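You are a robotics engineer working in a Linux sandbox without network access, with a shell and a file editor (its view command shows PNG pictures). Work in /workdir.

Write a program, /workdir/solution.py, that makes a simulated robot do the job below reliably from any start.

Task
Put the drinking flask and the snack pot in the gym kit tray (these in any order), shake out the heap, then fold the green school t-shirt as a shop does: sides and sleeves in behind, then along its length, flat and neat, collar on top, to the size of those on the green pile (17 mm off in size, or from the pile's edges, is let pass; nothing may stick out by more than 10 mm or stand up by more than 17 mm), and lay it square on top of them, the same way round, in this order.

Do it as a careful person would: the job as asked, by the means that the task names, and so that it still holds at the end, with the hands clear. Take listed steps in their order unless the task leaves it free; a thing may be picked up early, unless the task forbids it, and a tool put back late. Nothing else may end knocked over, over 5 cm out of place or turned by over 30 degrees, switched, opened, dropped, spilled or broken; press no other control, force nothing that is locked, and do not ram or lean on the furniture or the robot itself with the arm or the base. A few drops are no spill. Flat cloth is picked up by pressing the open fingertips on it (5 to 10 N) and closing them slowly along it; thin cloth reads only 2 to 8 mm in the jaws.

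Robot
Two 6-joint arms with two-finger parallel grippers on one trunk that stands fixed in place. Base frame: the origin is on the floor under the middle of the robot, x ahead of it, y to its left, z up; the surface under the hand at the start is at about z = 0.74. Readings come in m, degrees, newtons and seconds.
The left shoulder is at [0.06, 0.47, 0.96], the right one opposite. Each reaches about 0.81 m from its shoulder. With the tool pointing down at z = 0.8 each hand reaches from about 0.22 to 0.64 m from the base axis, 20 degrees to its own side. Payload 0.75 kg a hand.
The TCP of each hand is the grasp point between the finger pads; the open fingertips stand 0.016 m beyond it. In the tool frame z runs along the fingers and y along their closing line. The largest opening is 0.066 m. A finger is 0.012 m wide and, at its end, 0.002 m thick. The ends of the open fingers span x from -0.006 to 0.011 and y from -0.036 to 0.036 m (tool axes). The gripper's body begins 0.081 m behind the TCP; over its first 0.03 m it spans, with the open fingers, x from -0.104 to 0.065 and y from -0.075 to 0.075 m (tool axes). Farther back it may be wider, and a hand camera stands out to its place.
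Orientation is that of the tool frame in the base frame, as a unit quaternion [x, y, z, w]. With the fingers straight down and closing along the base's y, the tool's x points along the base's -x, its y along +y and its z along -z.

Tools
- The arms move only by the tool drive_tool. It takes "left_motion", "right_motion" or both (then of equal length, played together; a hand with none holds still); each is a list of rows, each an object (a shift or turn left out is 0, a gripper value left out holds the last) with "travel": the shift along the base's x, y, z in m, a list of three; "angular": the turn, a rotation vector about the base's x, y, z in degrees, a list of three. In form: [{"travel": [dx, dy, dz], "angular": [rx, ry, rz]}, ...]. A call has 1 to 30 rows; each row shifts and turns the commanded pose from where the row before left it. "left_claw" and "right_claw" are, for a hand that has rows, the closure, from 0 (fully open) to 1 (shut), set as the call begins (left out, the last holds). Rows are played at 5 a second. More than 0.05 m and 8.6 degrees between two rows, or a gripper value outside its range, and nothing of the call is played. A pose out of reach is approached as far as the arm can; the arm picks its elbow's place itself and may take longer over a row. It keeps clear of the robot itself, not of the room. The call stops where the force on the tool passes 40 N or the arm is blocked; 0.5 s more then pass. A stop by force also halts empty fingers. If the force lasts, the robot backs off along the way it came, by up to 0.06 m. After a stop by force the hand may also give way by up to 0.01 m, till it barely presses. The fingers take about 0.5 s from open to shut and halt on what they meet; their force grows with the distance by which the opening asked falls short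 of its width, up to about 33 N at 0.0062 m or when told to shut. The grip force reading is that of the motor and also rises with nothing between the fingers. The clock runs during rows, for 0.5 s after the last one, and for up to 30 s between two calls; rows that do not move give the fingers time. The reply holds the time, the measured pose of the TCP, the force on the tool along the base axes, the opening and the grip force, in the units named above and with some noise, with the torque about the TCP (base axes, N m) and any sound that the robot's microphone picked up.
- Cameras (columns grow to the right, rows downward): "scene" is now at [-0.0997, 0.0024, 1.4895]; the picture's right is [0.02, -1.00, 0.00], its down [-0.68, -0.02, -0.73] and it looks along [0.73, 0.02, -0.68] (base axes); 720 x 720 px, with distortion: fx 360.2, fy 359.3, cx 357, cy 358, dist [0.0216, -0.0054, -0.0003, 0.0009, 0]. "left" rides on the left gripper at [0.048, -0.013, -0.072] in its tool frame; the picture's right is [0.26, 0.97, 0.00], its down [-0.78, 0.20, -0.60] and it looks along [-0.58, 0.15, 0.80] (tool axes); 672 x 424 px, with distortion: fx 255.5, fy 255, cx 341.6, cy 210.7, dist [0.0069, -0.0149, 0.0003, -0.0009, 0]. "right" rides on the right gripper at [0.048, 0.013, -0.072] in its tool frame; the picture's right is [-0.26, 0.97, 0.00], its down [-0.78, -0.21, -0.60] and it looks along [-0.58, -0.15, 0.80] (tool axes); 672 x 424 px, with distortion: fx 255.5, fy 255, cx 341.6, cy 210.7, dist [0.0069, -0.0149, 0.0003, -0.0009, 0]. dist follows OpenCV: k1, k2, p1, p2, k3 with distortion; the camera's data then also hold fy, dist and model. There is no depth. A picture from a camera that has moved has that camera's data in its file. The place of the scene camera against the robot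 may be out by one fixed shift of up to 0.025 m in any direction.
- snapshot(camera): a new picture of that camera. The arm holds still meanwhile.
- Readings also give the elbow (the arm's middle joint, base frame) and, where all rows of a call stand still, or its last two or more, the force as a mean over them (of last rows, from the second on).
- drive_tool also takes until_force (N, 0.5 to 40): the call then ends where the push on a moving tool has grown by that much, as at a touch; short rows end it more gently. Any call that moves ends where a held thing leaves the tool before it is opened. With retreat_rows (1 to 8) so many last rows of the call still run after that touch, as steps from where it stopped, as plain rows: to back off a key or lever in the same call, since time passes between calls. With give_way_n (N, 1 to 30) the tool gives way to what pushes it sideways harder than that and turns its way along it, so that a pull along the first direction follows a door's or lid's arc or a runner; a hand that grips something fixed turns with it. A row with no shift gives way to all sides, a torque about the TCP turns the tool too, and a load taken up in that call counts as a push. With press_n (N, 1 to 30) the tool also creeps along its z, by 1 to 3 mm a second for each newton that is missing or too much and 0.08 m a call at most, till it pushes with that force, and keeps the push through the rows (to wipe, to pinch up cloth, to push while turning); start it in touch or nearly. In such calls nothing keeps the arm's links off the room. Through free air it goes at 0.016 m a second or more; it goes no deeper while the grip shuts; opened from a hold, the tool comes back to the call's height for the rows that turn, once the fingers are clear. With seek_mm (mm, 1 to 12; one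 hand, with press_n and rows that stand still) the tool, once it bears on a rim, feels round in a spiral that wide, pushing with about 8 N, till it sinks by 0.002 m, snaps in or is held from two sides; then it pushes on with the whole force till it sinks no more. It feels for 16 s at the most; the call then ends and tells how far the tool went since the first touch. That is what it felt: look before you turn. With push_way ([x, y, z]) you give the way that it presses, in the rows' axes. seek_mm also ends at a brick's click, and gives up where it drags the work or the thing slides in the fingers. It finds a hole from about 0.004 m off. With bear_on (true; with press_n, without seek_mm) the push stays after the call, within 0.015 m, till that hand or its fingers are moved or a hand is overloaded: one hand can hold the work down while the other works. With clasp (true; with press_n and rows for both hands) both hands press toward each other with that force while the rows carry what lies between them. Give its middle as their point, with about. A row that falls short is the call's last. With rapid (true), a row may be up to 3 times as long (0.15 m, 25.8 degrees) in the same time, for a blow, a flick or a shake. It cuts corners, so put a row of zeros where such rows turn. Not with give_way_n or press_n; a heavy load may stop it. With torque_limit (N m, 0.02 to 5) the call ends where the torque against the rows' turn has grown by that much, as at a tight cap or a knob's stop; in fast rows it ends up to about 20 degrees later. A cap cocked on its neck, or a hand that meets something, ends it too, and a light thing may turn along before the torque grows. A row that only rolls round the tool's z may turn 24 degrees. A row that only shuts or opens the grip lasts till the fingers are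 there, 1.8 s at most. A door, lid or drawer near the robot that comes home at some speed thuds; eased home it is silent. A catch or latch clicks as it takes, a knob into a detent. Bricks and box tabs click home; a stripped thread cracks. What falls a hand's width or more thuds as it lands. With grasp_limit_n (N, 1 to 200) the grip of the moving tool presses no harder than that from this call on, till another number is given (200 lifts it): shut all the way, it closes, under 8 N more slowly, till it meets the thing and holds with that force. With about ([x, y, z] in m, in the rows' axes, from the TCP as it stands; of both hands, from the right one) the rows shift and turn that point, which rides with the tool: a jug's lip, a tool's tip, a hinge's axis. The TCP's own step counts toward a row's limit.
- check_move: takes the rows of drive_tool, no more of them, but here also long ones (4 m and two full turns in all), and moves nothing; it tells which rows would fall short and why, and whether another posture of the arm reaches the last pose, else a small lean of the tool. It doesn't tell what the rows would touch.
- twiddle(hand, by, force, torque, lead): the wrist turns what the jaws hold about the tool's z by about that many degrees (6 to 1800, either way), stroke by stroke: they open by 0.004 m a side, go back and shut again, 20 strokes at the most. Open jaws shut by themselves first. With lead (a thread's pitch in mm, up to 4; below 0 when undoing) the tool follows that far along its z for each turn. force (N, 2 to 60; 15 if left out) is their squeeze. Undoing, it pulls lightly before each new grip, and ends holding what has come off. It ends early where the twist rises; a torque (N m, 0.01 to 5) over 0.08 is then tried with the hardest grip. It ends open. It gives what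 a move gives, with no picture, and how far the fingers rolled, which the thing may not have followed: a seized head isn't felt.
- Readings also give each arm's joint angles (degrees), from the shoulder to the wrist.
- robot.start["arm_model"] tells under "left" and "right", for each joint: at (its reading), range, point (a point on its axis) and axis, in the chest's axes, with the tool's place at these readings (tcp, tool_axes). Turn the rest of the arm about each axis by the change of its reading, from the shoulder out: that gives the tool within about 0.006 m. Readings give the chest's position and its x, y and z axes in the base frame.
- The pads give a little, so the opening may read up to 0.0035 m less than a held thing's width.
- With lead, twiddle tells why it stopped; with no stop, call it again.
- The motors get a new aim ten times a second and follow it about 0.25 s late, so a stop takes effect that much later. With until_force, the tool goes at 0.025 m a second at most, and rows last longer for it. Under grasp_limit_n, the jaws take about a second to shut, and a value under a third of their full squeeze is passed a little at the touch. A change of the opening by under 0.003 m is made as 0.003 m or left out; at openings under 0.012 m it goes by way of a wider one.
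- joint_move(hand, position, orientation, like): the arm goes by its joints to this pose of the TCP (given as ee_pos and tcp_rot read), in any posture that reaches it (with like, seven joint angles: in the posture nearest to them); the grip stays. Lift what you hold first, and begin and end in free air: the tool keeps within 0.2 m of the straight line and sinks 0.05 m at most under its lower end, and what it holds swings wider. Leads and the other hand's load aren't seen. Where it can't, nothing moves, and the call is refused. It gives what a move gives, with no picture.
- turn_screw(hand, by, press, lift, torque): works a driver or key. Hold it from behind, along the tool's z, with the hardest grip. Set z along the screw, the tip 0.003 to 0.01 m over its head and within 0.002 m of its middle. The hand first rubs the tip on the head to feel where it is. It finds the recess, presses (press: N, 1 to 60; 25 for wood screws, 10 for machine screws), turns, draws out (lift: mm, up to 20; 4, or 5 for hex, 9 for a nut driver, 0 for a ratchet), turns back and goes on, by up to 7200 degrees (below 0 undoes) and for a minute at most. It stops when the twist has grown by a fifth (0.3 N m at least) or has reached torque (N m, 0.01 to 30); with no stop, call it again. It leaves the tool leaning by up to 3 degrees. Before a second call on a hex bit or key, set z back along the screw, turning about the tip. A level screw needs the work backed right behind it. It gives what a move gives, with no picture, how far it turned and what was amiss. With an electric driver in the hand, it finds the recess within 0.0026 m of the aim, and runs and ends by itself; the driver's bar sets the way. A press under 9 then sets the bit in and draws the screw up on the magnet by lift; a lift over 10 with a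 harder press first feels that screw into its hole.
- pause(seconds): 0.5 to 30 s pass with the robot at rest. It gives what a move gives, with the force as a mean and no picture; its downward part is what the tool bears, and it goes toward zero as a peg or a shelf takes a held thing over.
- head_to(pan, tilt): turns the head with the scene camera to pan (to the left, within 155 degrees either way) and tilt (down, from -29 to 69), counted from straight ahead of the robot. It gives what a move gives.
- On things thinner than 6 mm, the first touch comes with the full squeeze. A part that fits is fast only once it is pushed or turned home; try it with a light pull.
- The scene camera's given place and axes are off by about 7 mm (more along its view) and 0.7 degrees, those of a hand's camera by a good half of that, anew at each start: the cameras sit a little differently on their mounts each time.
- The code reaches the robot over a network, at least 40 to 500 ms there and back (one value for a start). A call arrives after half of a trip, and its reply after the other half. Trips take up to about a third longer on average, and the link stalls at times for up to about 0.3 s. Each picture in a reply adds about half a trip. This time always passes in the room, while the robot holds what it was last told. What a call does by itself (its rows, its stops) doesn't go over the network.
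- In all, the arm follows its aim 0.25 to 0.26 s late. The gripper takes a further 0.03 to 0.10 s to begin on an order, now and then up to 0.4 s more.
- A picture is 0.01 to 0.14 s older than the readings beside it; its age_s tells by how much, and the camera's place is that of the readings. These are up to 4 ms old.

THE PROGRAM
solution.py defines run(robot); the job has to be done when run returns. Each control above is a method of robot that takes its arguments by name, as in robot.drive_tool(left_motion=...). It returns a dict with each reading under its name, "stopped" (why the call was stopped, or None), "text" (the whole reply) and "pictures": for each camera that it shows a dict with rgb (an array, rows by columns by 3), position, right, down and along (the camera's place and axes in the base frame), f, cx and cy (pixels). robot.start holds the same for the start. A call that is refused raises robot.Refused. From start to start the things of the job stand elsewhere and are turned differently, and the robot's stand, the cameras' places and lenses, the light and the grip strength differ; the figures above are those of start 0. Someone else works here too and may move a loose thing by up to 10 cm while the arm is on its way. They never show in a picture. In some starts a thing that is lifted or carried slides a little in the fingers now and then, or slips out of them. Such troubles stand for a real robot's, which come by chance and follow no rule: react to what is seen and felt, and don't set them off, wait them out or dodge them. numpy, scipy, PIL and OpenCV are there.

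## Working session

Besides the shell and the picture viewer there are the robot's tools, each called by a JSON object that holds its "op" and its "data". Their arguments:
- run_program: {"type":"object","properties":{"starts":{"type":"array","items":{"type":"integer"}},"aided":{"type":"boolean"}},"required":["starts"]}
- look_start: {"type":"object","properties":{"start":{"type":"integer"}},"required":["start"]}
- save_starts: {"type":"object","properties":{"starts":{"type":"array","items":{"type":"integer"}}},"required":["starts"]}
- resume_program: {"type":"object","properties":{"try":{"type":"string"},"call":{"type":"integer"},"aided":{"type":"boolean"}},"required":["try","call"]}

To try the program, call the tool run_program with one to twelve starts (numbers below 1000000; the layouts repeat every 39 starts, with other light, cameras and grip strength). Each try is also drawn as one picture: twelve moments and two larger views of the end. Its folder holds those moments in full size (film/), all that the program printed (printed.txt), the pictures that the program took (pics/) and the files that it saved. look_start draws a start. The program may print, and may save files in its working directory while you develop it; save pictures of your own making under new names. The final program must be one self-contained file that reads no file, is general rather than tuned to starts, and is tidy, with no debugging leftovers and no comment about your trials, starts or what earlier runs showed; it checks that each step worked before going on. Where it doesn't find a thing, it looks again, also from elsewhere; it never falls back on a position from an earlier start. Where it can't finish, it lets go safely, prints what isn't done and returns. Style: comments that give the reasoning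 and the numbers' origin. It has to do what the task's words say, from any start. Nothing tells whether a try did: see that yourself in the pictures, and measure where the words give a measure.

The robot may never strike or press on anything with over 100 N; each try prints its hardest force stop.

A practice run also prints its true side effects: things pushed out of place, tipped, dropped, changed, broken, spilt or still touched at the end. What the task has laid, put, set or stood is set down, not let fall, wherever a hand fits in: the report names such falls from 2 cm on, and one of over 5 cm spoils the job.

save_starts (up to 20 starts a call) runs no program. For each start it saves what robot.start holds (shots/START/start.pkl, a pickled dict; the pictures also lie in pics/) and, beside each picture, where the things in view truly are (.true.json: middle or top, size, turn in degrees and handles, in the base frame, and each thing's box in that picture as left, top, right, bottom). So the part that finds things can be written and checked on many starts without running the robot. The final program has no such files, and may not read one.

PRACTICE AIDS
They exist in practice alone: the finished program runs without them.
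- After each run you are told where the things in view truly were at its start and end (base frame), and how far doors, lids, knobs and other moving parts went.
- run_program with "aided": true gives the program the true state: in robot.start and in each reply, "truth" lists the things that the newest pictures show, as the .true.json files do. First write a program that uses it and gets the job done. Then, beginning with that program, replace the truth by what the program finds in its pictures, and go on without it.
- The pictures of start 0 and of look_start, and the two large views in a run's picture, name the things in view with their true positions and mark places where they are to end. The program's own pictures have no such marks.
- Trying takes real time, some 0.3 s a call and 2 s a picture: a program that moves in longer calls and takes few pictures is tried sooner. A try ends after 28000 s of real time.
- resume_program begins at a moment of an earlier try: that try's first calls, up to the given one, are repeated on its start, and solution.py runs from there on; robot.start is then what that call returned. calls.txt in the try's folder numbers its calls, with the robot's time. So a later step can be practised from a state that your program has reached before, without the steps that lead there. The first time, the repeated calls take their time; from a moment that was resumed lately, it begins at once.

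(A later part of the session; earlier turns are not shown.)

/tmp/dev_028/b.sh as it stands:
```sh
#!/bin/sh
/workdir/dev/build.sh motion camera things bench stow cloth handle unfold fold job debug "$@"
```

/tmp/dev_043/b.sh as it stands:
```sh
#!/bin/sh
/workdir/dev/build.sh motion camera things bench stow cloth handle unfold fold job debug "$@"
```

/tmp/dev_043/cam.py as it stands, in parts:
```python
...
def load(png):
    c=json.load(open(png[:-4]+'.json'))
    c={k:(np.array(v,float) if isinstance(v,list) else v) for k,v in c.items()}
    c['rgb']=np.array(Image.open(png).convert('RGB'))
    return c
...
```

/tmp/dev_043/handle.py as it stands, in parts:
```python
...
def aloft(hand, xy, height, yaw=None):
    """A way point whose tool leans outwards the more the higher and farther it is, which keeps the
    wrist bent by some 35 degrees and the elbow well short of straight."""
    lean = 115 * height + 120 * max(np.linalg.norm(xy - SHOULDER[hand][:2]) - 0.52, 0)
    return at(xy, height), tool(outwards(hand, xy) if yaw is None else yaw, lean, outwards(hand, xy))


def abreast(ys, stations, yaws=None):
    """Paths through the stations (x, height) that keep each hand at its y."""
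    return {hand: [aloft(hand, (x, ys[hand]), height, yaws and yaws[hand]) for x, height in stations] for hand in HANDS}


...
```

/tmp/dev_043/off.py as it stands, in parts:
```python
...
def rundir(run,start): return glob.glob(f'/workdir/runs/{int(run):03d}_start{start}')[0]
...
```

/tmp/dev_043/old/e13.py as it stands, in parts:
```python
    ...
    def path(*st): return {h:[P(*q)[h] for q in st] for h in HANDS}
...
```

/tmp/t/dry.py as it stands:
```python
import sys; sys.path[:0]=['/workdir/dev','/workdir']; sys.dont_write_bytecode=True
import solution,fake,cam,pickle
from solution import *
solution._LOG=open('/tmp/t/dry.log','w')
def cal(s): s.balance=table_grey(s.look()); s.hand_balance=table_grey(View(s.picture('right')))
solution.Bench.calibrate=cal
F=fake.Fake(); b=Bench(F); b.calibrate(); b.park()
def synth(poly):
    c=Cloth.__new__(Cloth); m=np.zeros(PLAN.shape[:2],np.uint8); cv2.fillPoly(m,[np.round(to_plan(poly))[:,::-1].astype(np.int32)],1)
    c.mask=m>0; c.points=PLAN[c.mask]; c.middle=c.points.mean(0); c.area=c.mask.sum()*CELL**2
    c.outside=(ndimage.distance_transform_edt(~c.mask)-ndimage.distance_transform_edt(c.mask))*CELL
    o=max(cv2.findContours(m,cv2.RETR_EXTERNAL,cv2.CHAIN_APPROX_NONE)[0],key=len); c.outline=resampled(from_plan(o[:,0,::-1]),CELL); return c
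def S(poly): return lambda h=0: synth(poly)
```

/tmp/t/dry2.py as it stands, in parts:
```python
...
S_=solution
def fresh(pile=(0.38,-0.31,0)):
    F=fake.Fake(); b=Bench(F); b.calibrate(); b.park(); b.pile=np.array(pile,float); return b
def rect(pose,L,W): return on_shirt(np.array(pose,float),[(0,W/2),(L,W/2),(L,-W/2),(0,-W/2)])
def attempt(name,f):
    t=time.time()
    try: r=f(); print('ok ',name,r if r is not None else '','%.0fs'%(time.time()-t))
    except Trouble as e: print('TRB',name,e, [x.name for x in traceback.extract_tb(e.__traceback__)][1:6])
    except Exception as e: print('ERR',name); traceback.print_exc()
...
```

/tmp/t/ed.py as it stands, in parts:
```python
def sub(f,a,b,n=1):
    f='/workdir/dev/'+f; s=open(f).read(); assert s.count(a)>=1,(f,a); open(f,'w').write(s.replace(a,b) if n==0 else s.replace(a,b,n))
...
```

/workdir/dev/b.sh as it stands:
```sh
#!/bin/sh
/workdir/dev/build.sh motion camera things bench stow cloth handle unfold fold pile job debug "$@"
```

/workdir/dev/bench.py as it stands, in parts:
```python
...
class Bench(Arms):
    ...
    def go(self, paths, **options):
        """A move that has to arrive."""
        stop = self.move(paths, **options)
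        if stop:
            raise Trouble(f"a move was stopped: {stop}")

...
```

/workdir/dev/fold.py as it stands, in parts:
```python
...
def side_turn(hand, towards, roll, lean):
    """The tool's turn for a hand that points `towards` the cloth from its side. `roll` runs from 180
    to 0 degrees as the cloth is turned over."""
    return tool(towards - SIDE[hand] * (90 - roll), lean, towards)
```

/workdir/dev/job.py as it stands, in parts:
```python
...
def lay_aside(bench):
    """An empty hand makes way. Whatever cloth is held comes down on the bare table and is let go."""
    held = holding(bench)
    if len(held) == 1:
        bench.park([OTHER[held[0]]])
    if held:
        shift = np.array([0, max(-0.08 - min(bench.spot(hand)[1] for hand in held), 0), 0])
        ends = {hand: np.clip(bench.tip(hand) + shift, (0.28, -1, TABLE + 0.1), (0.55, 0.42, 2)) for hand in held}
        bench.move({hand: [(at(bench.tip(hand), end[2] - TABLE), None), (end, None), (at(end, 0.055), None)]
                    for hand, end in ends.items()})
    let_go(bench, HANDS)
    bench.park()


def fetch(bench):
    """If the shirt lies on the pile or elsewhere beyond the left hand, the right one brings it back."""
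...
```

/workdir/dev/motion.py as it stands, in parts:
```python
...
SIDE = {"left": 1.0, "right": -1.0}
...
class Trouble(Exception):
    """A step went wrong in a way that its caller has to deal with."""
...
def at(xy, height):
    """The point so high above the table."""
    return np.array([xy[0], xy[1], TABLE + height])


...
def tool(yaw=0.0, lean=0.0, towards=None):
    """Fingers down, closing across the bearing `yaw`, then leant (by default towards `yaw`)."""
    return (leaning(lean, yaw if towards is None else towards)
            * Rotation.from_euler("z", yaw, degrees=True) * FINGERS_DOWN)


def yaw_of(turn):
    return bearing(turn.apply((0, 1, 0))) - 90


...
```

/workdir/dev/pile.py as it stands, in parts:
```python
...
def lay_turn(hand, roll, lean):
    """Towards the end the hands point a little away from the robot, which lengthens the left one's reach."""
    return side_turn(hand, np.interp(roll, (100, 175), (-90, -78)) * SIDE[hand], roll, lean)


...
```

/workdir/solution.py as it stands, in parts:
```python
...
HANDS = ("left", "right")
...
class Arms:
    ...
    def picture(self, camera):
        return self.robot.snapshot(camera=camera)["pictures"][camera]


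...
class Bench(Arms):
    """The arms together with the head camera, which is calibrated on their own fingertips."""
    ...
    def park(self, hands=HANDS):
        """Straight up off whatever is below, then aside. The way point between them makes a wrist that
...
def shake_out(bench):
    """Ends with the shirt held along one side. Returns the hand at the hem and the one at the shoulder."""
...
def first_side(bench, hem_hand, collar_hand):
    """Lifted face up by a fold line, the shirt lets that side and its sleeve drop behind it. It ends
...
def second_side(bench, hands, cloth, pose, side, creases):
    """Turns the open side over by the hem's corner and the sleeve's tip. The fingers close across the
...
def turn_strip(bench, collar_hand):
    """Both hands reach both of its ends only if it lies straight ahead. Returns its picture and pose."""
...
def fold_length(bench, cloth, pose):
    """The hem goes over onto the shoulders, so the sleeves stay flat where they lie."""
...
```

```bash
cd /workdir; cat > /tmp/t/replay.py <<'E'
import sys; sys.path[:0]=['/workdir/dev','/workdir']; sys.dont_write_bytecode=True
import solution,fake,pickle,os,off
from solution import *
d=off.rundir(sys.argv[1],sys.argv[2]); os.chdir('/tmp/t'); os.makedirs('pics',exist_ok=True)
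P=pickle.load(open(d+'/pics.pkl','rb'))
class R(fake.Fake):
    i=0
    def snapshot(s,camera):
        while camera not in P[s.i]['file']: s.i+=1
        p=P[s.i]; s.i+=1; print('   PIC',p['file'])
        s.r=dict(p['reply']); B[0].reply=s.r
        for h in HANDS: B[0].aim[h]=(p['aim'][h][0],Rotation.from_quat(p['aim'][h][1])); B[0].wish[h]=Rotation.from_quat(p['wish'][h]) if 'wish' in p else B[0].aim[h][1]
        return dict(pictures={camera:off.picture(d+'/pics/'+p['file'])})
B=[None]; _i=Bench.__init__
def init(s,r): _i(s,r); B[0]=s
Bench.__init__=init
solution._LOG=open('/tmp/t/dry.log','w')
r=R(int(sys.argv[2])); b=Bench(r)
b.fix,b.offset,b.balance,b.hand_balance=off.cal(d)[:4]; b.pile=pickle.load(open(d+'/pile.pkl','rb'))
r.i=[i for i,p in enumerate(P) if p['file'].startswith(sys.argv[3])][0]
solution.log=lambda *a:print(*a) if not str(a[0]).startswith(('[','  pic')) else None
b.park()
hands=shake_out(b)
second_side(b, hands, *first_side(b, *hands))
fold_length(b, *turn_strip(b, hands[1]))
E
grep -v '^\[' runs/028_start46/log.txt | cut -c1-150
```

```text
  pic 003_scene.png [[0.467, 0.207, 0.741], [0.487, 0.157, 0.742], [0.469, 0.047, 0.741], [0.402, 0.203, 0.741]] [0.459, 0.133, 0.796] open 0.18 top 0
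  pic 005_scene.png [[0.467, 0.207, 0.741], [0.487, 0.157, 0.742], [0.469, 0.047, 0.741], [0.402, 0.203, 0.741]] [0.459, 0.133, 0.796] open 0.18 top 0
  pic 006_right.png
  pic 008_scene.png [[0.467, 0.207, 0.741], [0.487, 0.157, 0.742], [0.469, 0.047, 0.741], [0.402, 0.203, 0.741]] [0.459, 0.133, 0.796] open 0.18 top 0
  locate tray [ 0.611 -0.343 -0.727] q=0.76 err [-4.  5.]
  locate pot [ 0.568 -0.215 -1.473] q=0.87 err [-4.  5.]
  locate flask [ 0.659 -0.217  2.96 ] q=0.66 err [-1.  5.]
  pic 010_scene.png [[0.467, 0.207, 0.741], [0.487, 0.157, 0.742], [0.469, 0.047, 0.741], [0.402, 0.203, 0.741]] [0.459, 0.133, 0.796] open 0.18 top 0
  locate pot [ 0.568 -0.215 -1.804] q=0.87 err [-4.  5.]
  locate tray [ 0.613 -0.342 -0.017] q=0.54 err [-2.  6.]
  pic 012_right.png
  pic 018_scene.png [[0.467, 0.207, 0.741], [0.487, 0.157, 0.742], [0.469, 0.047, 0.741], [0.402, 0.203, 0.741]] [0.459, 0.133, 0.796] open 0.18 top 0
  locate tray [ 0.61  -0.343 -1.252] q=0.58 err [-5.  5.]
  pic 026_scene.png [[0.467, 0.207, 0.741], [0.487, 0.157, 0.742], [0.469, 0.047, 0.741], [0.402, 0.203, 0.741]] [0.459, 0.133, 0.796] open 0.18 top 0
  locate flask [ 0.659 -0.217  5.986] q=0.67 err [-1.  5.]
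  locate tray [ 0.61  -0.342 -1.003] q=0.78 err [-4.  6.]
  pic 028_right.png
  pic 034_scene.png [[0.467, 0.207, 0.741], [0.487, 0.157, 0.742], [0.469, 0.047, 0.741], [0.402, 0.203, 0.741]] [0.459, 0.133, 0.796] open 0.18 top 0
  locate tray [ 0.61  -0.342 -0.756] q=0.81 err [-4.  6.]
  pic 042_scene.png [[0.467, 0.207, 0.741], [0.487, 0.157, 0.742], [0.469, 0.047, 0.741], [0.402, 0.203, 0.741]] [0.459, 0.133, 0.796] open 0.18 top 0
  locate tray [ 0.611 -0.342 -0.465] q=0.68 err [-3.  6.]
  locate pot [ 0.592 -0.346  0.785] q=0.79 err [-4.  7.]
  locate flask [ 0.658 -0.322 -4.002] q=0.39 err [ 9. -1.]
  pic 043_scene.png [[0.467, 0.207, 0.741], [0.487, 0.157, 0.742], [0.469, 0.047, 0.741], [0.402, 0.203, 0.741]] [0.459, 0.133, 0.796] open 0.18 top 0
  locate pile [ 0.37  -0.285 -0.049] q=0.62 err [-8. 11.]
  pic 044_scene.png [[0.467, 0.207, 0.741], [0.487, 0.157, 0.742], [0.469, 0.047, 0.741], [0.402, 0.203, 0.741]] [0.459, 0.133, 0.796] open 0.18 top 0
ONE [0.354 0.174]
  pic 055_scene.png [[0.462, 0.245, 0.742], [0.493, 0.115, 0.742], [0.449, 0.118, 0.758], [0.629, 0.39, 0.759]] [0.551, 0.35, 0.742] open 0.33 top 0.7
strip [[0.482, 0.088], [0.708, 0.445]] [0.384 0.06 ]
ONE [0.482 0.088]
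  pic 067_scene.png [[0.355, 0.056, 0.749], [0.568, 0.142, 0.743], [0.663, 0.411, 0.754], [0.318, 0.128, 0.752]] [0.483, 0.232, 0.772] open 0.43 top 0
strip [[0.355, 0.066], [0.319, 0.123]] [0.468 0.45 ]
  pic 078_scene.png [[0.586, -0.152, 0.761], [0.462, 0.036, 0.742], [0.598, 0.263, 0.755], [0.306, -0.057, 0.751]] [0.363, 0.196, 0.742] open 0.67 top
found 0.0039 [ 7.03000e-01 -2.50000e-02  1.47612e+02] [[0.259, -0.215], [0.025, 0.155]]
clear 18
NEXT left shoulder [0.306 0.066]
  pic 088_scene.png [[0.405, -0.102, 1.2], [0.449, -0.106, 0.925], [0.463, 0.209, 0.823], [0.396, 0.204, 1.101]] [0.442, 0.292, 1.065] open 0.15 top 1
print cells 0
  pic 093_scene.png [[0.284, -0.122, 0.766], [0.578, -0.101, 0.754], [0.66, 0.236, 0.75], [0.36, 0.203, 0.741]] [0.407, 0.301, 0.742] open 0.9 top 0.7
FLAT False -1 [0.438, -0.105, 93.928] astray 0.01 crease [0.155 0.154 0.153 0.15  0.148 0.148 0.147] print 1269
  pic 105_scene.png [[0.522, -0.127, 0.742], [0.305, -0.115, 0.756], [0.416, 0.219, 0.754], [0.611, 0.216, 0.747]] [0.367, 0.299, 0.742] open 0.77 top
FLAT True -1 [0.37, -0.109, 90.533] astray 0.03 crease [0.111 0.109 0.1   0.098 0.097 0.097 0.096] print 0
SIDE2 [-0.01  -0.154]
SIDE2 [ 0.315 -0.247]
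  pic 112_scene.png [[0.435, -0.127, 0.744], [0.325, -0.119, 0.757], [0.424, 0.207, 0.754], [0.364, 0.205, 0.752]] [0.384, 0.295, 0.742] open 0.54 top
  pic 115_scene.png [[0.415, -0.127, 0.76], [0.323, -0.119, 0.757], [0.426, 0.208, 0.753], [0.34, 0.204, 0.764]] [0.383, 0.295, 0.742] open 0.54 top 0
STRIP [ 0.372 -0.12  88.462] 0.426 [0.197 0.198 0.196 0.197 0.194 0.194 0.193]
  pic 122_scene.png [[0.627, 0.03, 0.758], [0.615, -0.049, 0.756], [0.299, 0.048, 0.753], [0.299, -0.043, 0.758]] [0.21, 0.007, 0.742] open 0.54 top 0
STRIP [  0.622   0.    178.847] 0.407 [0.184 0.192 0.194 0.19  0.188 0.188 0.186]
  pic 129_scene.png [[0.51, 0.026, 0.876], [0.498, -0.052, 0.881], [0.331, 0.054, 0.753], [0.33, -0.037, 0.758]] [0.241, 0.014, 0.742] open 0.36 top 0
  pic 131_scene.png [[0.306, 0.04, 0.781], [0.313, -0.053, 0.789], [0.329, 0.052, 0.75], [0.325, -0.038, 0.751]] [0.24, 0.014, 0.742] open 0.3 top 0.7
  pic 134_scene.png [[0.287, 0.05, 0.754], [0.28, -0.056, 0.759], [0.329, 0.053, 0.751], [0.325, -0.038, 0.753]] [0.239, 0.014, 0.742] open 0.3 top 0.
PACKET [ 0.223  0.014 -1.503] 0.249 [0.201 0.203 0.202 0.196 0.192 0.184 0.187]
  pic 139_left.png
  pic 140_right.png
  pic 141_scene.png [[0.292, 0.077, 0.744], [0.285, -0.071, 0.762], [0.324, 0.05, 0.75], [0.322, -0.037, 0.755]] [0.241, 0.01, 0.742] open 0.3 top 0.7
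  pic 143_scene.png [[0.368, 0.079, 0.994], [0.356, -0.077, 1.014], [0.372, 0.021, 0.916], [0.384, 0.005, 0.908]] [0.319, 0.008, 0.994] open 0.1 top 1
  locate pile [ 0.37  -0.285 -0.048] q=0.62 err [-8. 11.]
EASE 0.0 [58] pile [ 0.37  -0.285 -0.049] half 0.077
  pic 145_scene.png [[0.255, -0.219, 1.009], [0.254, -0.372, 1.032], [0.262, -0.276, 0.929], [0.275, -0.292, 0.92]] [0.213, -0.293, 1.003] open 0.11 t
  pic 147_scene.png [[0.379, -0.217, 0.897], [0.373, -0.373, 0.918], [0.343, -0.277, 0.823], [0.339, -0.293, 0.809]] [0.351, -0.29, 0.917] open 0.21 t
  pic 149_scene.png [[0.423, -0.213, 0.814], [0.418, -0.373, 0.838], [0.357, -0.277, 0.797], [0.345, -0.293, 0.792]] [0.459, -0.284, 0.8] open 0.29 to
  pic 150_left.png
  pic 151_right.png
  pic 154_scene.png [[0.427, -0.205, 0.798], [0.418, -0.373, 0.838], [0.356, -0.277, 0.797], [0.344, -0.293, 0.792]] [0.46, -0.288, 0.789] open 0.29 t
  pic 158_scene.png [[0.427, -0.205, 0.798], [0.438, -0.396, 0.797], [0.356, -0.277, 0.797], [0.344, -0.293, 0.792]] [0.461, -0.288, 0.789] open 0.31 
  pic 160_scene.png [[0.427, -0.205, 0.798], [0.438, -0.396, 0.797], [0.356, -0.277, 0.797], [0.344, -0.293, 0.792]] [0.461, -0.288, 0.789] open 0.31 
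  pic 161_left.png
```

```bash
cd /workdir; python3 /tmp/t/replay.py 28 46 044 2>&1 | tail -40; cat > /tmp/t/dry3.py <<'E'
exec(open('/tmp/t/dry2.py').read().split("if __name__")[0])
# recovery from assorted poses
def rec(poses,held):
    b=fresh(); b.go({h:[(at((0.36,0.2*SIDE[h]),0.16),tool(-40*SIDE[h],10))]+p for h,p in poses.items()},claw={h:1 if h in held else 0 for h in HANDS})
    c=b.reply['clock']; lay_aside(b); return '%.0f'%(b.reply['clock']-c)
for held in ((),('left',),('right',),HANDS):
    attempt(('hang',held),lambda:rec(abreast({'left':0.35,'right':-0.14},[(0.42,0.46)]),held))
    attempt(('far',held),lambda:rec(abreast({'left':0.33,'right':-0.1},[(0.605,0.012)]),held))
    attempt(('near',held),lambda:rec(abreast({'left':0.33,'right':-0.1},[(0.28,0.012)]),held))
    attempt(('packet',held),lambda:rec({h:[(at((0.32,0.2*SIDE[h]),0.15),side_turn(h,-90*SIDE[h],60,12)),(at((0.33,0.06*SIDE[h]),0.01),side_turn(h,-90*SIDE[h],0,22))] for h in HANDS},held))
    attempt(('packet up',held),lambda:rec({h:[(at((0.39,0.07*SIDE[h]),0.24),lay_turn(h,95,55))] for h in HANDS},held))
    attempt(('on pile',held),lambda:rec({h:[(at((0.39,0.07*SIDE[h]),0.24),lay_turn(h,95,55)),(at((0.3,-0.26+0.09*SIDE[h]),0.24),lay_turn(h,105,66)),(at((0.41,-0.26+0.09*SIDE[h]),0.07),lay_turn(h,180,68))] for h in HANDS},held))
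def f():
    b=fresh()
    def no(*a): raise Trouble('x')
    S_.see_shirt=no; fetch(b)
attempt('fetch',f)
def g():
    b=fresh(); S_.see_shirt=lambda bench,h=0: synth(rect((0.3,-0.3,0),0.2,0.1)); fetch(b)
attempt('fetch2',g)
E
python3 /tmp/t/dry3.py
```

```text
   PIC 044_scene.png
ONE [0.354 0.174]
   PIC 055_scene.png
strip [[0.482, 0.088], [0.708, 0.445]] [0.384 0.06 ]
ONE [0.482 0.088]
   PIC 067_scene.png
strip [[0.355, 0.066], [0.319, 0.123]] [0.468 0.45 ]
   PIC 078_scene.png
found 0.0039 [ 7.03000e-01 -2.50000e-02  1.47612e+02] [[0.259, -0.215], [0.025, 0.155]]
clear 18
NEXT left shoulder [0.306 0.066]
   PIC 088_scene.png
print cells 0
   PIC 093_scene.png
FLAT False -1 [0.438, -0.105, 93.928] astray 0.01 crease [0.155 0.154 0.153 0.15  0.148 0.148 0.147] print 1269
   PIC 105_scene.png
FLAT True -1 [0.37, -0.109, 90.533] astray 0.03 crease [0.111 0.109 0.1   0.098 0.097 0.097 0.096] print 0
SIDE2 [-0.01  -0.154]
SIDE2 [ 0.315 -0.247]
   PIC 112_scene.png
   PIC 115_scene.png
STRIP [ 0.372 -0.12  88.462] 0.426 [0.197 0.198 0.196 0.197 0.194 0.194 0.193]
   PIC 122_scene.png
STRIP [  0.622   0.    178.847] 0.407 [0.184 0.192 0.194 0.19  0.188 0.188 0.186]
   PIC 129_scene.png
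ASIDE 0.007 half 0.069
ok  ('hang', ()) 3 0s
ok  ('far', ()) 3 0s
ok  ('near', ()) 3 0s
ok  ('packet', ()) 6 0s
ok  ('packet up', ()) 3 0s
ok  ('on pile', ()) 4 0s
ok  ('hang', ('left',)) 10 0s
ok  ('far', ('left',)) 9 0s
ok  ('near', ('left',)) 9 0s
ok  ('packet', ('left',)) 14 0s
ok  ('packet up', ('left',)) 11 0s
ok  ('on pile', ('left',)) 10 0s
ok  ('hang', ('right',)) 10 0s
ok  ('far', ('right',)) 9 0s
ok  ('near', ('right',)) 9 0s
ok  ('packet', ('right',)) 14 0s
ok  ('packet up', ('right',)) 11 0s
ok  ('on pile', ('right',)) 11 0s
TRB ('hang', ('left', 'right')) no smooth way for the wrist ['<lambda>', 'rec', 'lay_aside', '_lmove', 'move']
ok  ('far', ('left', 'right')) 6 0s
ok  ('near', ('left', 'right')) 6 0s
ok  ('packet', ('left', 'right')) 9 0s
ok  ('packet up', ('left', 'right')) 7 0s
ok  ('on pile', ('left', 'right')) 7 0s
ok  fetch  0s
ok  fetch2  0s
```

```bash
cd /workdir/dev; cat > /tmp/t/e.py <<'E'
exec(open('/tmp/t/ed.py').read())
sub('job.py','''(end, None), (at(end, 0.055), None)]
                    for hand, end in ends.items()})''','''(end, None),
                           aloft(hand, end[:2], 0.055, yaw_of(bench.wish[hand]))] for hand, end in ends.items()})''')
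E
python3 /tmp/t/e.py; cd ..; dev/b.sh m1; python3 /tmp/t/dry3.py | grep -v '^ok'
```

```text
(no output)
```

{"op": "run_program", "data": {"starts": [43,17], "aided": true}}

```text
start 43: the program ran to its end; ended at 265 s after 146 calls; force stops 0; side effects: none; picture: runs/044_start43/film.png
truly, at the start (base frame, m): drinking flask middle [0.646, -0.21, 0.797], turned -85.0 degrees; gym tray top [0.614, -0.34, 0.75], turned -85.0 degrees; snack pot middle [0.558, -0.217, 0.762], turned -85.0 degrees; green school t-shirt middle [0.463, 0.159, 0.772], its own corners (two of the hem, then the upper outer ends) [[0.384, 0.155, 0.741], [0.456, 0.163, 0.741], [0.512, 0.061, 0.741], [0.408, 0.236, 0.741]], the middle of its top edge [0.547, 0.137, 0.745], 20% lying open; folded green t-shirt middle [0.373, -0.312, 0.777], turned -84.0 degrees; folded green t-shirt middle [0.385, -0.304, 0.756], turned -87.0 degrees; pile board middle [0.473, -0.299, 0.743], turned -85.0 degrees; gym kit tray middle [0.614, -0.34, 0.761], turned -85.0 degrees
truly, at the end (base frame, m): drinking flask middle [0.644, -0.31, 0.801], turned -85.0 degrees; gym tray top [0.614, -0.34, 0.75], turned -85.0 degrees; snack pot middle [0.596, -0.351, 0.766], turned -84.0 degrees; green school t-shirt middle [0.365, -0.309, 0.802], its own corners (two of the hem, then the upper outer ends) [[0.434, -0.231, 0.792], [0.438, -0.347, 0.8], [0.395, -0.263, 0.808], [0.383, -0.346, 0.793]], the middle of its top edge [0.481, -0.295, 0.789], 28% lying open; folded green t-shirt middle [0.377, -0.315, 0.777], turned -88.0 degrees; folded green t-shirt middle [0.387, -0.313, 0.756], turned -88.0 degrees; pile board middle [0.473, -0.299, 0.743], turned -85.0 degrees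; gym kit tray middle [0.614, -0.34, 0.761], turned -85.0 degrees
Done.

start 17: the program ran to its end; ended at 116 s after 89 calls; force stops 0; side effects: none; picture: runs/044_start17/film.png
truly, at the start (base frame, m): drinking flask middle [0.659, -0.239, 0.797], turned -88.0 degrees; gym tray top [0.622, -0.367, 0.75], turned -88.0 degrees; snack pot middle [0.571, -0.242, 0.762], turned -88.0 degrees; green school t-shirt middle [0.46, 0.137, 0.774], its own corners (two of the hem, then the upper outer ends) [[0.453, 0.093, 0.741], [0.433, 0.143, 0.742], [0.451, 0.253, 0.741], [0.518, 0.097, 0.741]], the middle of its top edge [0.461, 0.167, 0.796], 18% lying open; folded green t-shirt middle [0.383, -0.329, 0.777], turned -87.0 degrees; folded green t-shirt middle [0.395, -0.323, 0.756], turned -89.0 degrees; pile board middle [0.483, -0.321, 0.743], turned -88.0 degrees; gym kit tray middle [0.622, -0.367, 0.761], turned -88.0 degrees; striped face towel middle [0.816, -0.339, 0.764], its own corners [[0.881, -0.231, 0.743], [0.812, -0.385, 0.742], [0.855, -0.449, 0.743], [0.73, -0.205, 0.746]], 28% lying open
truly, at the end (base frame, m): drinking flask middle [0.675, -0.237, 0.797], turned -89.0 degrees; gym tray top [0.623, -0.369, 0.75], turned -88.0 degrees; snack pot middle [0.623, -0.267, 0.762], turned 170.0 degrees; green school t-shirt middle [0.46, 0.137, 0.774], its own corners (two of the hem, then the upper outer ends) [[0.453, 0.093, 0.741], [0.433, 0.143, 0.742], [0.451, 0.253, 0.741], [0.518, 0.097, 0.741]], the middle of its top edge [0.461, 0.167, 0.796], 18% lying open; folded green t-shirt middle [0.383, -0.329, 0.777], turned -87.0 degrees; folded green t-shirt middle [0.395, -0.323, 0.756], turned -89.0 degrees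; pile board middle [0.483, -0.321, 0.743], turned -88.0 degrees; gym kit tray middle [0.623, -0.369, 0.761], turned -88.0 degrees
Stopped, as the flask and the pot are not both in the tray. Not done: put the flask and the snack pot in the tray; shake out the shirt, fold it and lay it on the pile; push the pile back to its place.
```

```bash
cd /workdir; cut -c1-230 runs/044_start17/log.txt | head -90
```

```text
[   7|  4.5] calibrate    L [0.289 0.369 0.77 ] e=[-1 -1 10] l=15 F=[ 2 -2  3] w=66.1 R [ 0.279 -0.102  0.766] e=[-1 -2  6] l=14 F=[2 2 3] w=66.1
  pic 003_scene.png [[0.453, 0.093, 0.741], [0.433, 0.143, 0.742], [0.451, 0.253, 0.741], [0.518, 0.097, 0.741]] [0.461, 0.167, 0.796] open 0.18 top 0.857
[  14|  7.7] calibrate    L [0.557 0.38  0.769] e=[-3  0  9] l=15 F=[ 3 -1  4] w=66.1 R [ 0.471 -0.121  0.761] e=[ 1 -1  1] l=15 F=[3 2 3] w=66.1
  pic 005_scene.png [[0.453, 0.093, 0.741], [0.433, 0.143, 0.742], [0.451, 0.253, 0.741], [0.518, 0.097, 0.741]] [0.461, 0.167, 0.796] open 0.18 top 0.857
  pic 006_right.png
[  22| 11.1] park         L [0.33  0.401 0.965] e=[0 1 5] l=1 F=[ 9 -1  2] w=66.1 R [ 0.333 -0.418  0.96 ] e=[3 2 0] l=0 F=[8 3 2] w=66.1
  pic 008_scene.png [[0.453, 0.093, 0.741], [0.433, 0.143, 0.742], [0.451, 0.253, 0.741], [0.518, 0.097, 0.741]] [0.461, 0.167, 0.796] open 0.18 top 0.857
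  locate tray [ 0.62  -0.362  2.782] q=0.74 err [-2.  5.]
  locate pot [ 0.567 -0.237  2.289] q=0.86 err [-4.  5.]
  locate flask [ 0.659 -0.235 20.637] q=0.59 err [0. 4.]
[  27| 13.6] take         R [ 0.513 -0.241  0.889] e=[-5 -2 -1] l=22 F=[-8 -5  1] w=66.1
  pic 010_scene.png [[0.453, 0.093, 0.741], [0.433, 0.143, 0.742], [0.451, 0.253, 0.741], [0.518, 0.097, 0.741]] [0.461, 0.167, 0.796] open 0.18 top 0.857
  locate pot [ 0.567 -0.237  1.581] q=0.87 err [-4.  5.]
  locate tray [ 0.622 -0.363  2.809] q=0.52 err [-0.  4.]
[  31| 15.4] take         R [ 0.556 -0.237  0.795] e=[-5 -3 -2] l=22 F=[-8 -4  3] w=66.1
  pic 012_right.png
[  35| 17.1] take         R [ 0.575 -0.252  0.754] e=[-4 -4 -1] l=22 F=[-8 -4  4] w=66.1
[  38| 18.9] grip         R [ 0.576 -0.251  0.755] e=[-3 -2  0] l=22 F=[-12  -6   5] w=33.1
[  42| 20.4] stow         R [ 0.545 -0.254  0.891] e=[ -1  -2 -16] l=21 F=[ 0  0 -6] w=65.7
[  46| 22.8] park         L [0.329 0.401 0.965] e=[-1  1  5] l=1 F=[ 7 -2  2] w=66.1 R [ 0.333 -0.417  0.964] e=[3 3 4] l=0 F=[7 2 1] w=65.7
  pic 018_scene.png [[0.453, 0.093, 0.741], [0.433, 0.143, 0.742], [0.451, 0.253, 0.741], [0.518, 0.097, 0.741]] [0.461, 0.167, 0.796] open 0.18 top 0.857
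  locate tray [ 0.62  -0.363  3.005] q=0.73 err [-2.  4.]
  locate pot [  0.563  -0.227 -39.59 ] q=0.19 err [-16.  23.]
  locate flask [ 0.659 -0.235  0.598] q=0.49 err [0. 4.]
[  53| 25.5] take         R [ 0.522 -0.199  0.887] e=[-4 -2 -3] l=22 F=[-10  -7   0] w=65.7
  pic 020_scene.png [[0.453, 0.093, 0.741], [0.433, 0.143, 0.742], [0.451, 0.253, 0.741], [0.518, 0.097, 0.741]] [0.461, 0.167, 0.796] open 0.18 top 0.857
  locate pot [  0.566  -0.228 -40.597] q=0.19 err [-13.  22.]
  locate tray [ 0.621 -0.364  2.539] q=0.54 err [-1.  3.]
[  58| 27.4] take         R [ 0.558 -0.222  0.795] e=[-4 -3 -2] l=23 F=[-10  -6   3] w=65.7
  pic 022_right.png
[  63| 29.0] take         R [ 0.572 -0.205  0.758] e=[-9 17  3] l=23 F=[2 2 2] w=65.7
[  66| 30.5] stow         R [ 0.544 -0.188  0.889] e=[ -4  -2 -18] l=23 F=[ 1  1 -5] w=65.7
[  70| 32.9] park         L [0.328 0.4   0.966] e=[-2  0  6] l=1 F=[ 4 -1 -1] w=66.1 R [ 0.333 -0.42   0.964] e=[3 0 4] l=1 F=[8 1 1] w=65.7
  pic 027_scene.png [[0.453, 0.093, 0.741], [0.433, 0.143, 0.742], [0.451, 0.253, 0.741], [0.518, 0.097, 0.741]] [0.461, 0.167, 0.796] open 0.18 top 0.857
  locate tray [ 0.62  -0.363  2.7  ] q=0.73 err [-3.  4.]
  locate pot [  0.574  -0.246 -30.884] q=0.26 err [-23.  10.]
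  locate flask [ 0.657 -0.235  0.59 ] q=0.48 err [-2.  4.]
[  78| 35.6] take         R [ 0.528 -0.222  0.889] e=[-4 -2 -1] l=22 F=[-10  -7  -1] w=65.7
  pic 029_scene.png [[0.453, 0.093, 0.741], [0.433, 0.143, 0.742], [0.451, 0.253, 0.741], [0.518, 0.097, 0.741]] [0.461, 0.167, 0.796] open 0.18 top 0.857
  locate pot [  0.575  -0.244 -30.684] q=0.27 err [-22.  12.]
  locate tray [ 0.624 -0.363  2.611] q=0.55 err [1. 4.]
[  82| 37.5] take         R [ 0.564 -0.238  0.796] e=[-5 -1 -1] l=22 F=[-11  -6   3] w=65.7
  pic 031_right.png
[  86| 39.3] take         R [ 0.589 -0.226  0.773] e=[-4  6 18] l=23 F=[-18  -6  23] w=66.1
[  89| 41.0] stow         R [ 0.561 -0.213  0.89 ] e=[ -1  -3 -17] l=22 F=[ 1  1 -6] w=65.7
[  94| 43.4] park         L [0.328 0.4   0.966] e=[-2  0  6] l=1 F=[ 6 -3  2] w=66.1 R [ 0.333 -0.419  0.963] e=[3 1 3] l=0 F=[8 2 0] w=65.7
  pic 036_scene.png [[0.453, 0.093, 0.741], [0.433, 0.143, 0.742], [0.451, 0.253, 0.741], [0.518, 0.097, 0.741]] [0.461, 0.167, 0.796] open 0.18 top 0.857
  locate tray [ 0.62  -0.363  2.484] q=0.72 err [-3.  4.]
  locate pot [ 0.539 -0.215 60.635] q=0.23 err [-68.  39.]
  locate flask [ 0.666 -0.234  0.824] q=0.49 err [0. 4.]
[ 101| 46.2] take         R [ 0.51  -0.258  0.889] e=[-5 -1 -1] l=22 F=[-9 -3  1] w=65.7
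  pic 038_scene.png [[0.453, 0.093, 0.741], [0.433, 0.143, 0.742], [0.451, 0.253, 0.741], [0.518, 0.097, 0.741]] [0.461, 0.167, 0.796] open 0.18 top 0.857
  locate pot [  0.582  -0.246 -31.106] q=0.22 err [-25.   8.]
  locate tray [  0.785  -0.296 -25.179] q=0.30 err [162.  71.]
  pic 039_right.png
  locate tray [  0.646  -0.327 -49.959] q=0.31 err [23. 40.]
[ 110| 49.7] find         L [0.328 0.401 0.97 ] e=[-2  1 10] l=1 F=[0 0 4] w=66.1 R [ 0.498 -0.281  0.911] e=[-2 -1  1] l=10 F=[-11  -5  -2] w=65.7
  pic 041_scene.png [[0.453, 0.093, 0.741], [0.433, 0.143, 0.742], [0.451, 0.253, 0.741], [0.518, 0.097, 0.741]] [0.461, 0.167, 0.796] open 0.18 top 0.857
  locate tray [ 0.62  -0.363  2.262] q=0.60 err [-3.  4.]
[ 115| 51.5] take         R [ 0.538 -0.222  0.889] e=[-3 -1 -1] l=22 F=[-10  -7  -1] w=65.7
  pic 043_scene.png [[0.453, 0.093, 0.741], [0.433, 0.143, 0.742], [0.451, 0.253, 0.741], [0.518, 0.097, 0.741]] [0.461, 0.167, 0.796] open 0.18 top 0.857
  locate pot [  0.583  -0.243 -30.818] q=0.23 err [-24.  11.]
  locate tray [ 0.624 -0.363  1.994] q=0.55 err [1. 4.]
[ 120| 53.4] take         R [ 0.573 -0.239  0.796] e=[-4 -3 -1] l=22 F=[-10  -6   2] w=65.7
  pic 045_right.png
[ 125| 55.2] take         R [ 0.597 -0.231  0.753] e=[-4 -2 -2] l=22 F=[-12  -7   4] w=65.7
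[ 130| 57.1] grip         R [ 0.6   -0.229  0.753] e=[-1 -1 -2] l=23 F=[-4 -2  1] w=0.0
[ 135| 58.5] stow         R [ 0.571 -0.218  0.888] e=[ -3  -5 -19] l=22 F=[ 2  1 -6] w=66.1
[ 137| 61.0] park         L [0.328 0.4   0.968] e=[-2  0  8] l=1 F=[1 0 4] w=66.1 R [ 0.333 -0.419  0.963] e=[3 1 3] l=0 F=[8 1 0] w=66.1
  pic 051_scene.png [[0.453, 0.093, 0.741], [0.433, 0.143, 0.742], [0.451, 0.253, 0.741], [0.518, 0.097, 0.741]] [0.461, 0.167, 0.796] open 0.18 top 0.857
  locate tray [ 0.621 -0.364  2.123] q=0.66 err [-2.  5.]
  locate pot [ 0.548 -0.248 80.368] q=0.22 err [-75.  19.]
  locate flask [ 0.675 -0.233 24.025] q=0.50 err [0. 4.]
[ 143| 64.4] take         R [ 0.538 -0.297  0.891] e=[-2 -1  1] l=23 F=[-11  -2   0] w=66.1
  pic 053_scene.png [[0.453, 0.093, 0.741], [0.433, 0.143, 0.742], [0.451, 0.253, 0.741], [0.518, 0.097, 0.741]] [0.461, 0.167, 0.796] open 0.18 top 0.857
  locate pot [ 0.549 -0.246 79.325] q=0.24 err [-74.  21.]
  locate tray [ 0.619 -0.364  1.769] q=0.55 err [-4.  5.]
[ 147| 66.3] take         R [ 0.545 -0.26   0.797] e=[-4 -4  0] l=22 F=[-11  -3   2] w=66.1
  pic 055_right.png
[ 150| 67.8] stow         R [ 0.539 -0.291  0.893] e=[ -3   0 -14] l=22 F=[ 1  1 -6] w=66.1
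[ 153| 70.8] park         L [0.327 0.401 0.967] e=[-3  1  7] l=1 F=[-2  1 -1] w=66.1 R [ 0.333 -0.421  0.963] e=[ 3 -1  3] l=0 F=[9 1 0] w=66.1
  pic 059_scene.png [[0.453, 0.093, 0.741], [0.433, 0.143, 0.742], [0.451, 0.253, 0.741], [0.518, 0.097, 0.741]] [0.461, 0.167, 0.796] open 0.18 top 0.857
  locate tray [ 0.621 -0.364  2.114] q=0.66 err [-2.  5.]
  locate pot [ 0.542 -0.243 -9.504] q=0.23 err [-81.  24.]
  locate flask [ 0.675 -0.233  4.032] q=0.50 err [0. 4.]
[ 159| 73.4] take         R [ 0.491 -0.24   0.889] e=[-3 -5 -1] l=22 F=[-8 -6  1] w=66.1
  pic 061_scene.png [[0.453, 0.093, 0.741], [0.433, 0.143, 0.742], [0.451, 0.253, 0.741], [0.518, 0.097, 0.741]] [0.461, 0.167, 0.796] open 0.18 top 0.857
  locate pot [ 0.33  -0.453 82.709] q=0.07 err [-293. -186.]
  pic 062_right.png
  locate pot [ 0.54  -0.243 77.731] q=0.25 err [-83.  24.]
```

View /workdir/runs/044_start43/film.png

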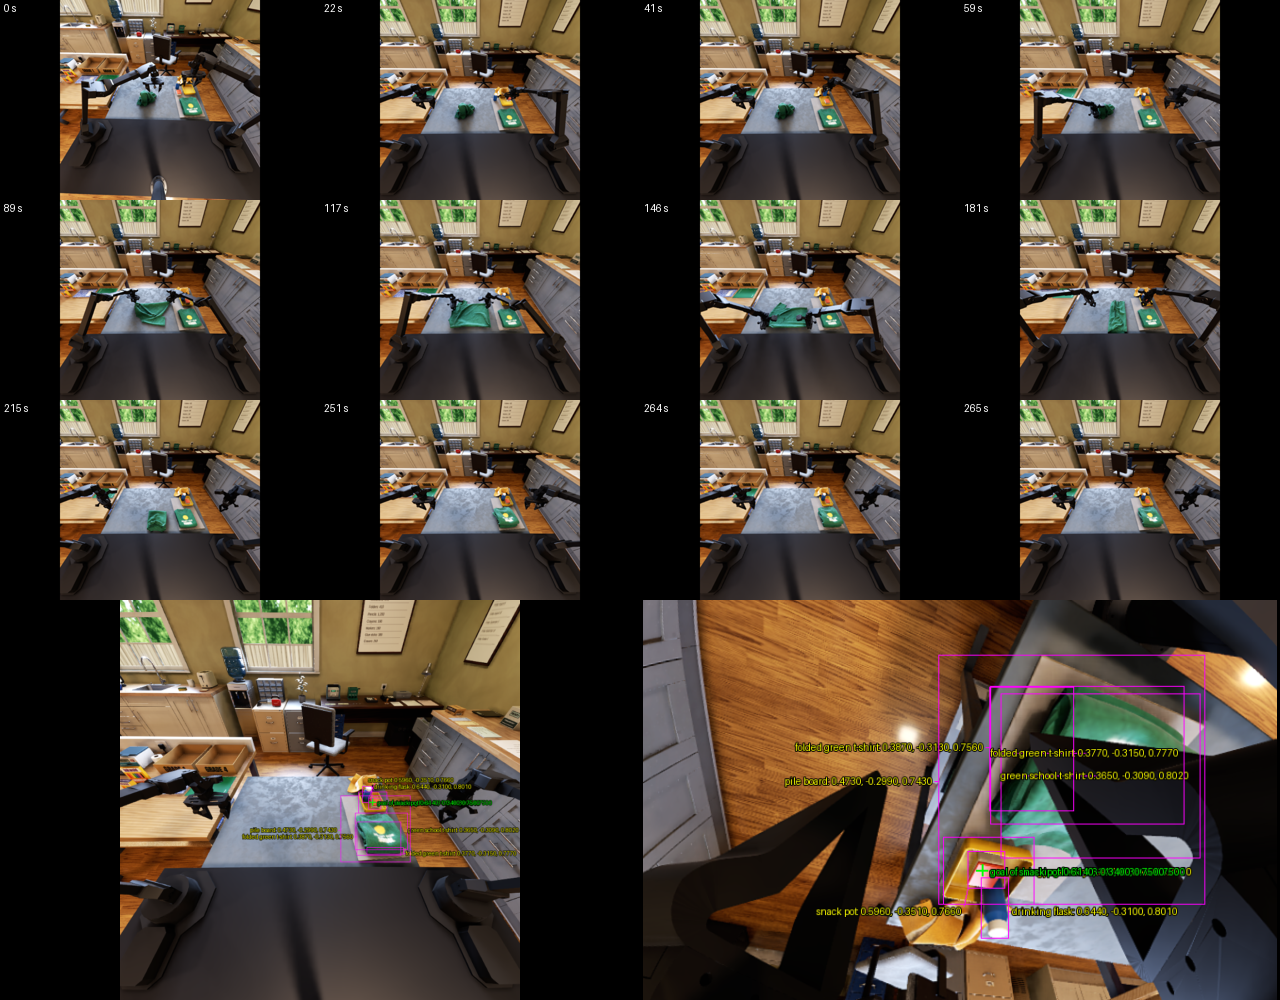

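```bash
cd /workdir; python3 - <<'E'
from PIL import Image
d='runs/044_start17/pics/'
W=Image.new('RGB',(1344,424*2+400))
for i,f in enumerate(['006_right','012_right','022_right','031_right']): W.paste(Image.open(d+f+'.png'),(672*(i%2),424*(i//2)))
for i,f in enumerate(['008_scene','018_scene','027_scene']): W.paste(Image.open(d+f+'.png').crop((400,180,540,305)).resize((448,400),Image.BICUBIC),(448*i,848))
W.save('/tmp/o.png')
E
cat runs/044_start17/pics/012_right.json | head -c 900
```

```text
{"position": [0.4787, -0.2263, 0.8593], "right": [0.1969, 0.9761, 0.0917], "down": [0.5098, -0.1818, 0.8409], "along": [0.8375, -0.1188, -0.5334], "f": 255.5, "cx": 341.6, "cy": 210.7, "fy": 255.0, "dist": [0.0069, -0.0149, 0.0003, -0.0009, 0], "model": "radial", "age_s": 0.029}
```

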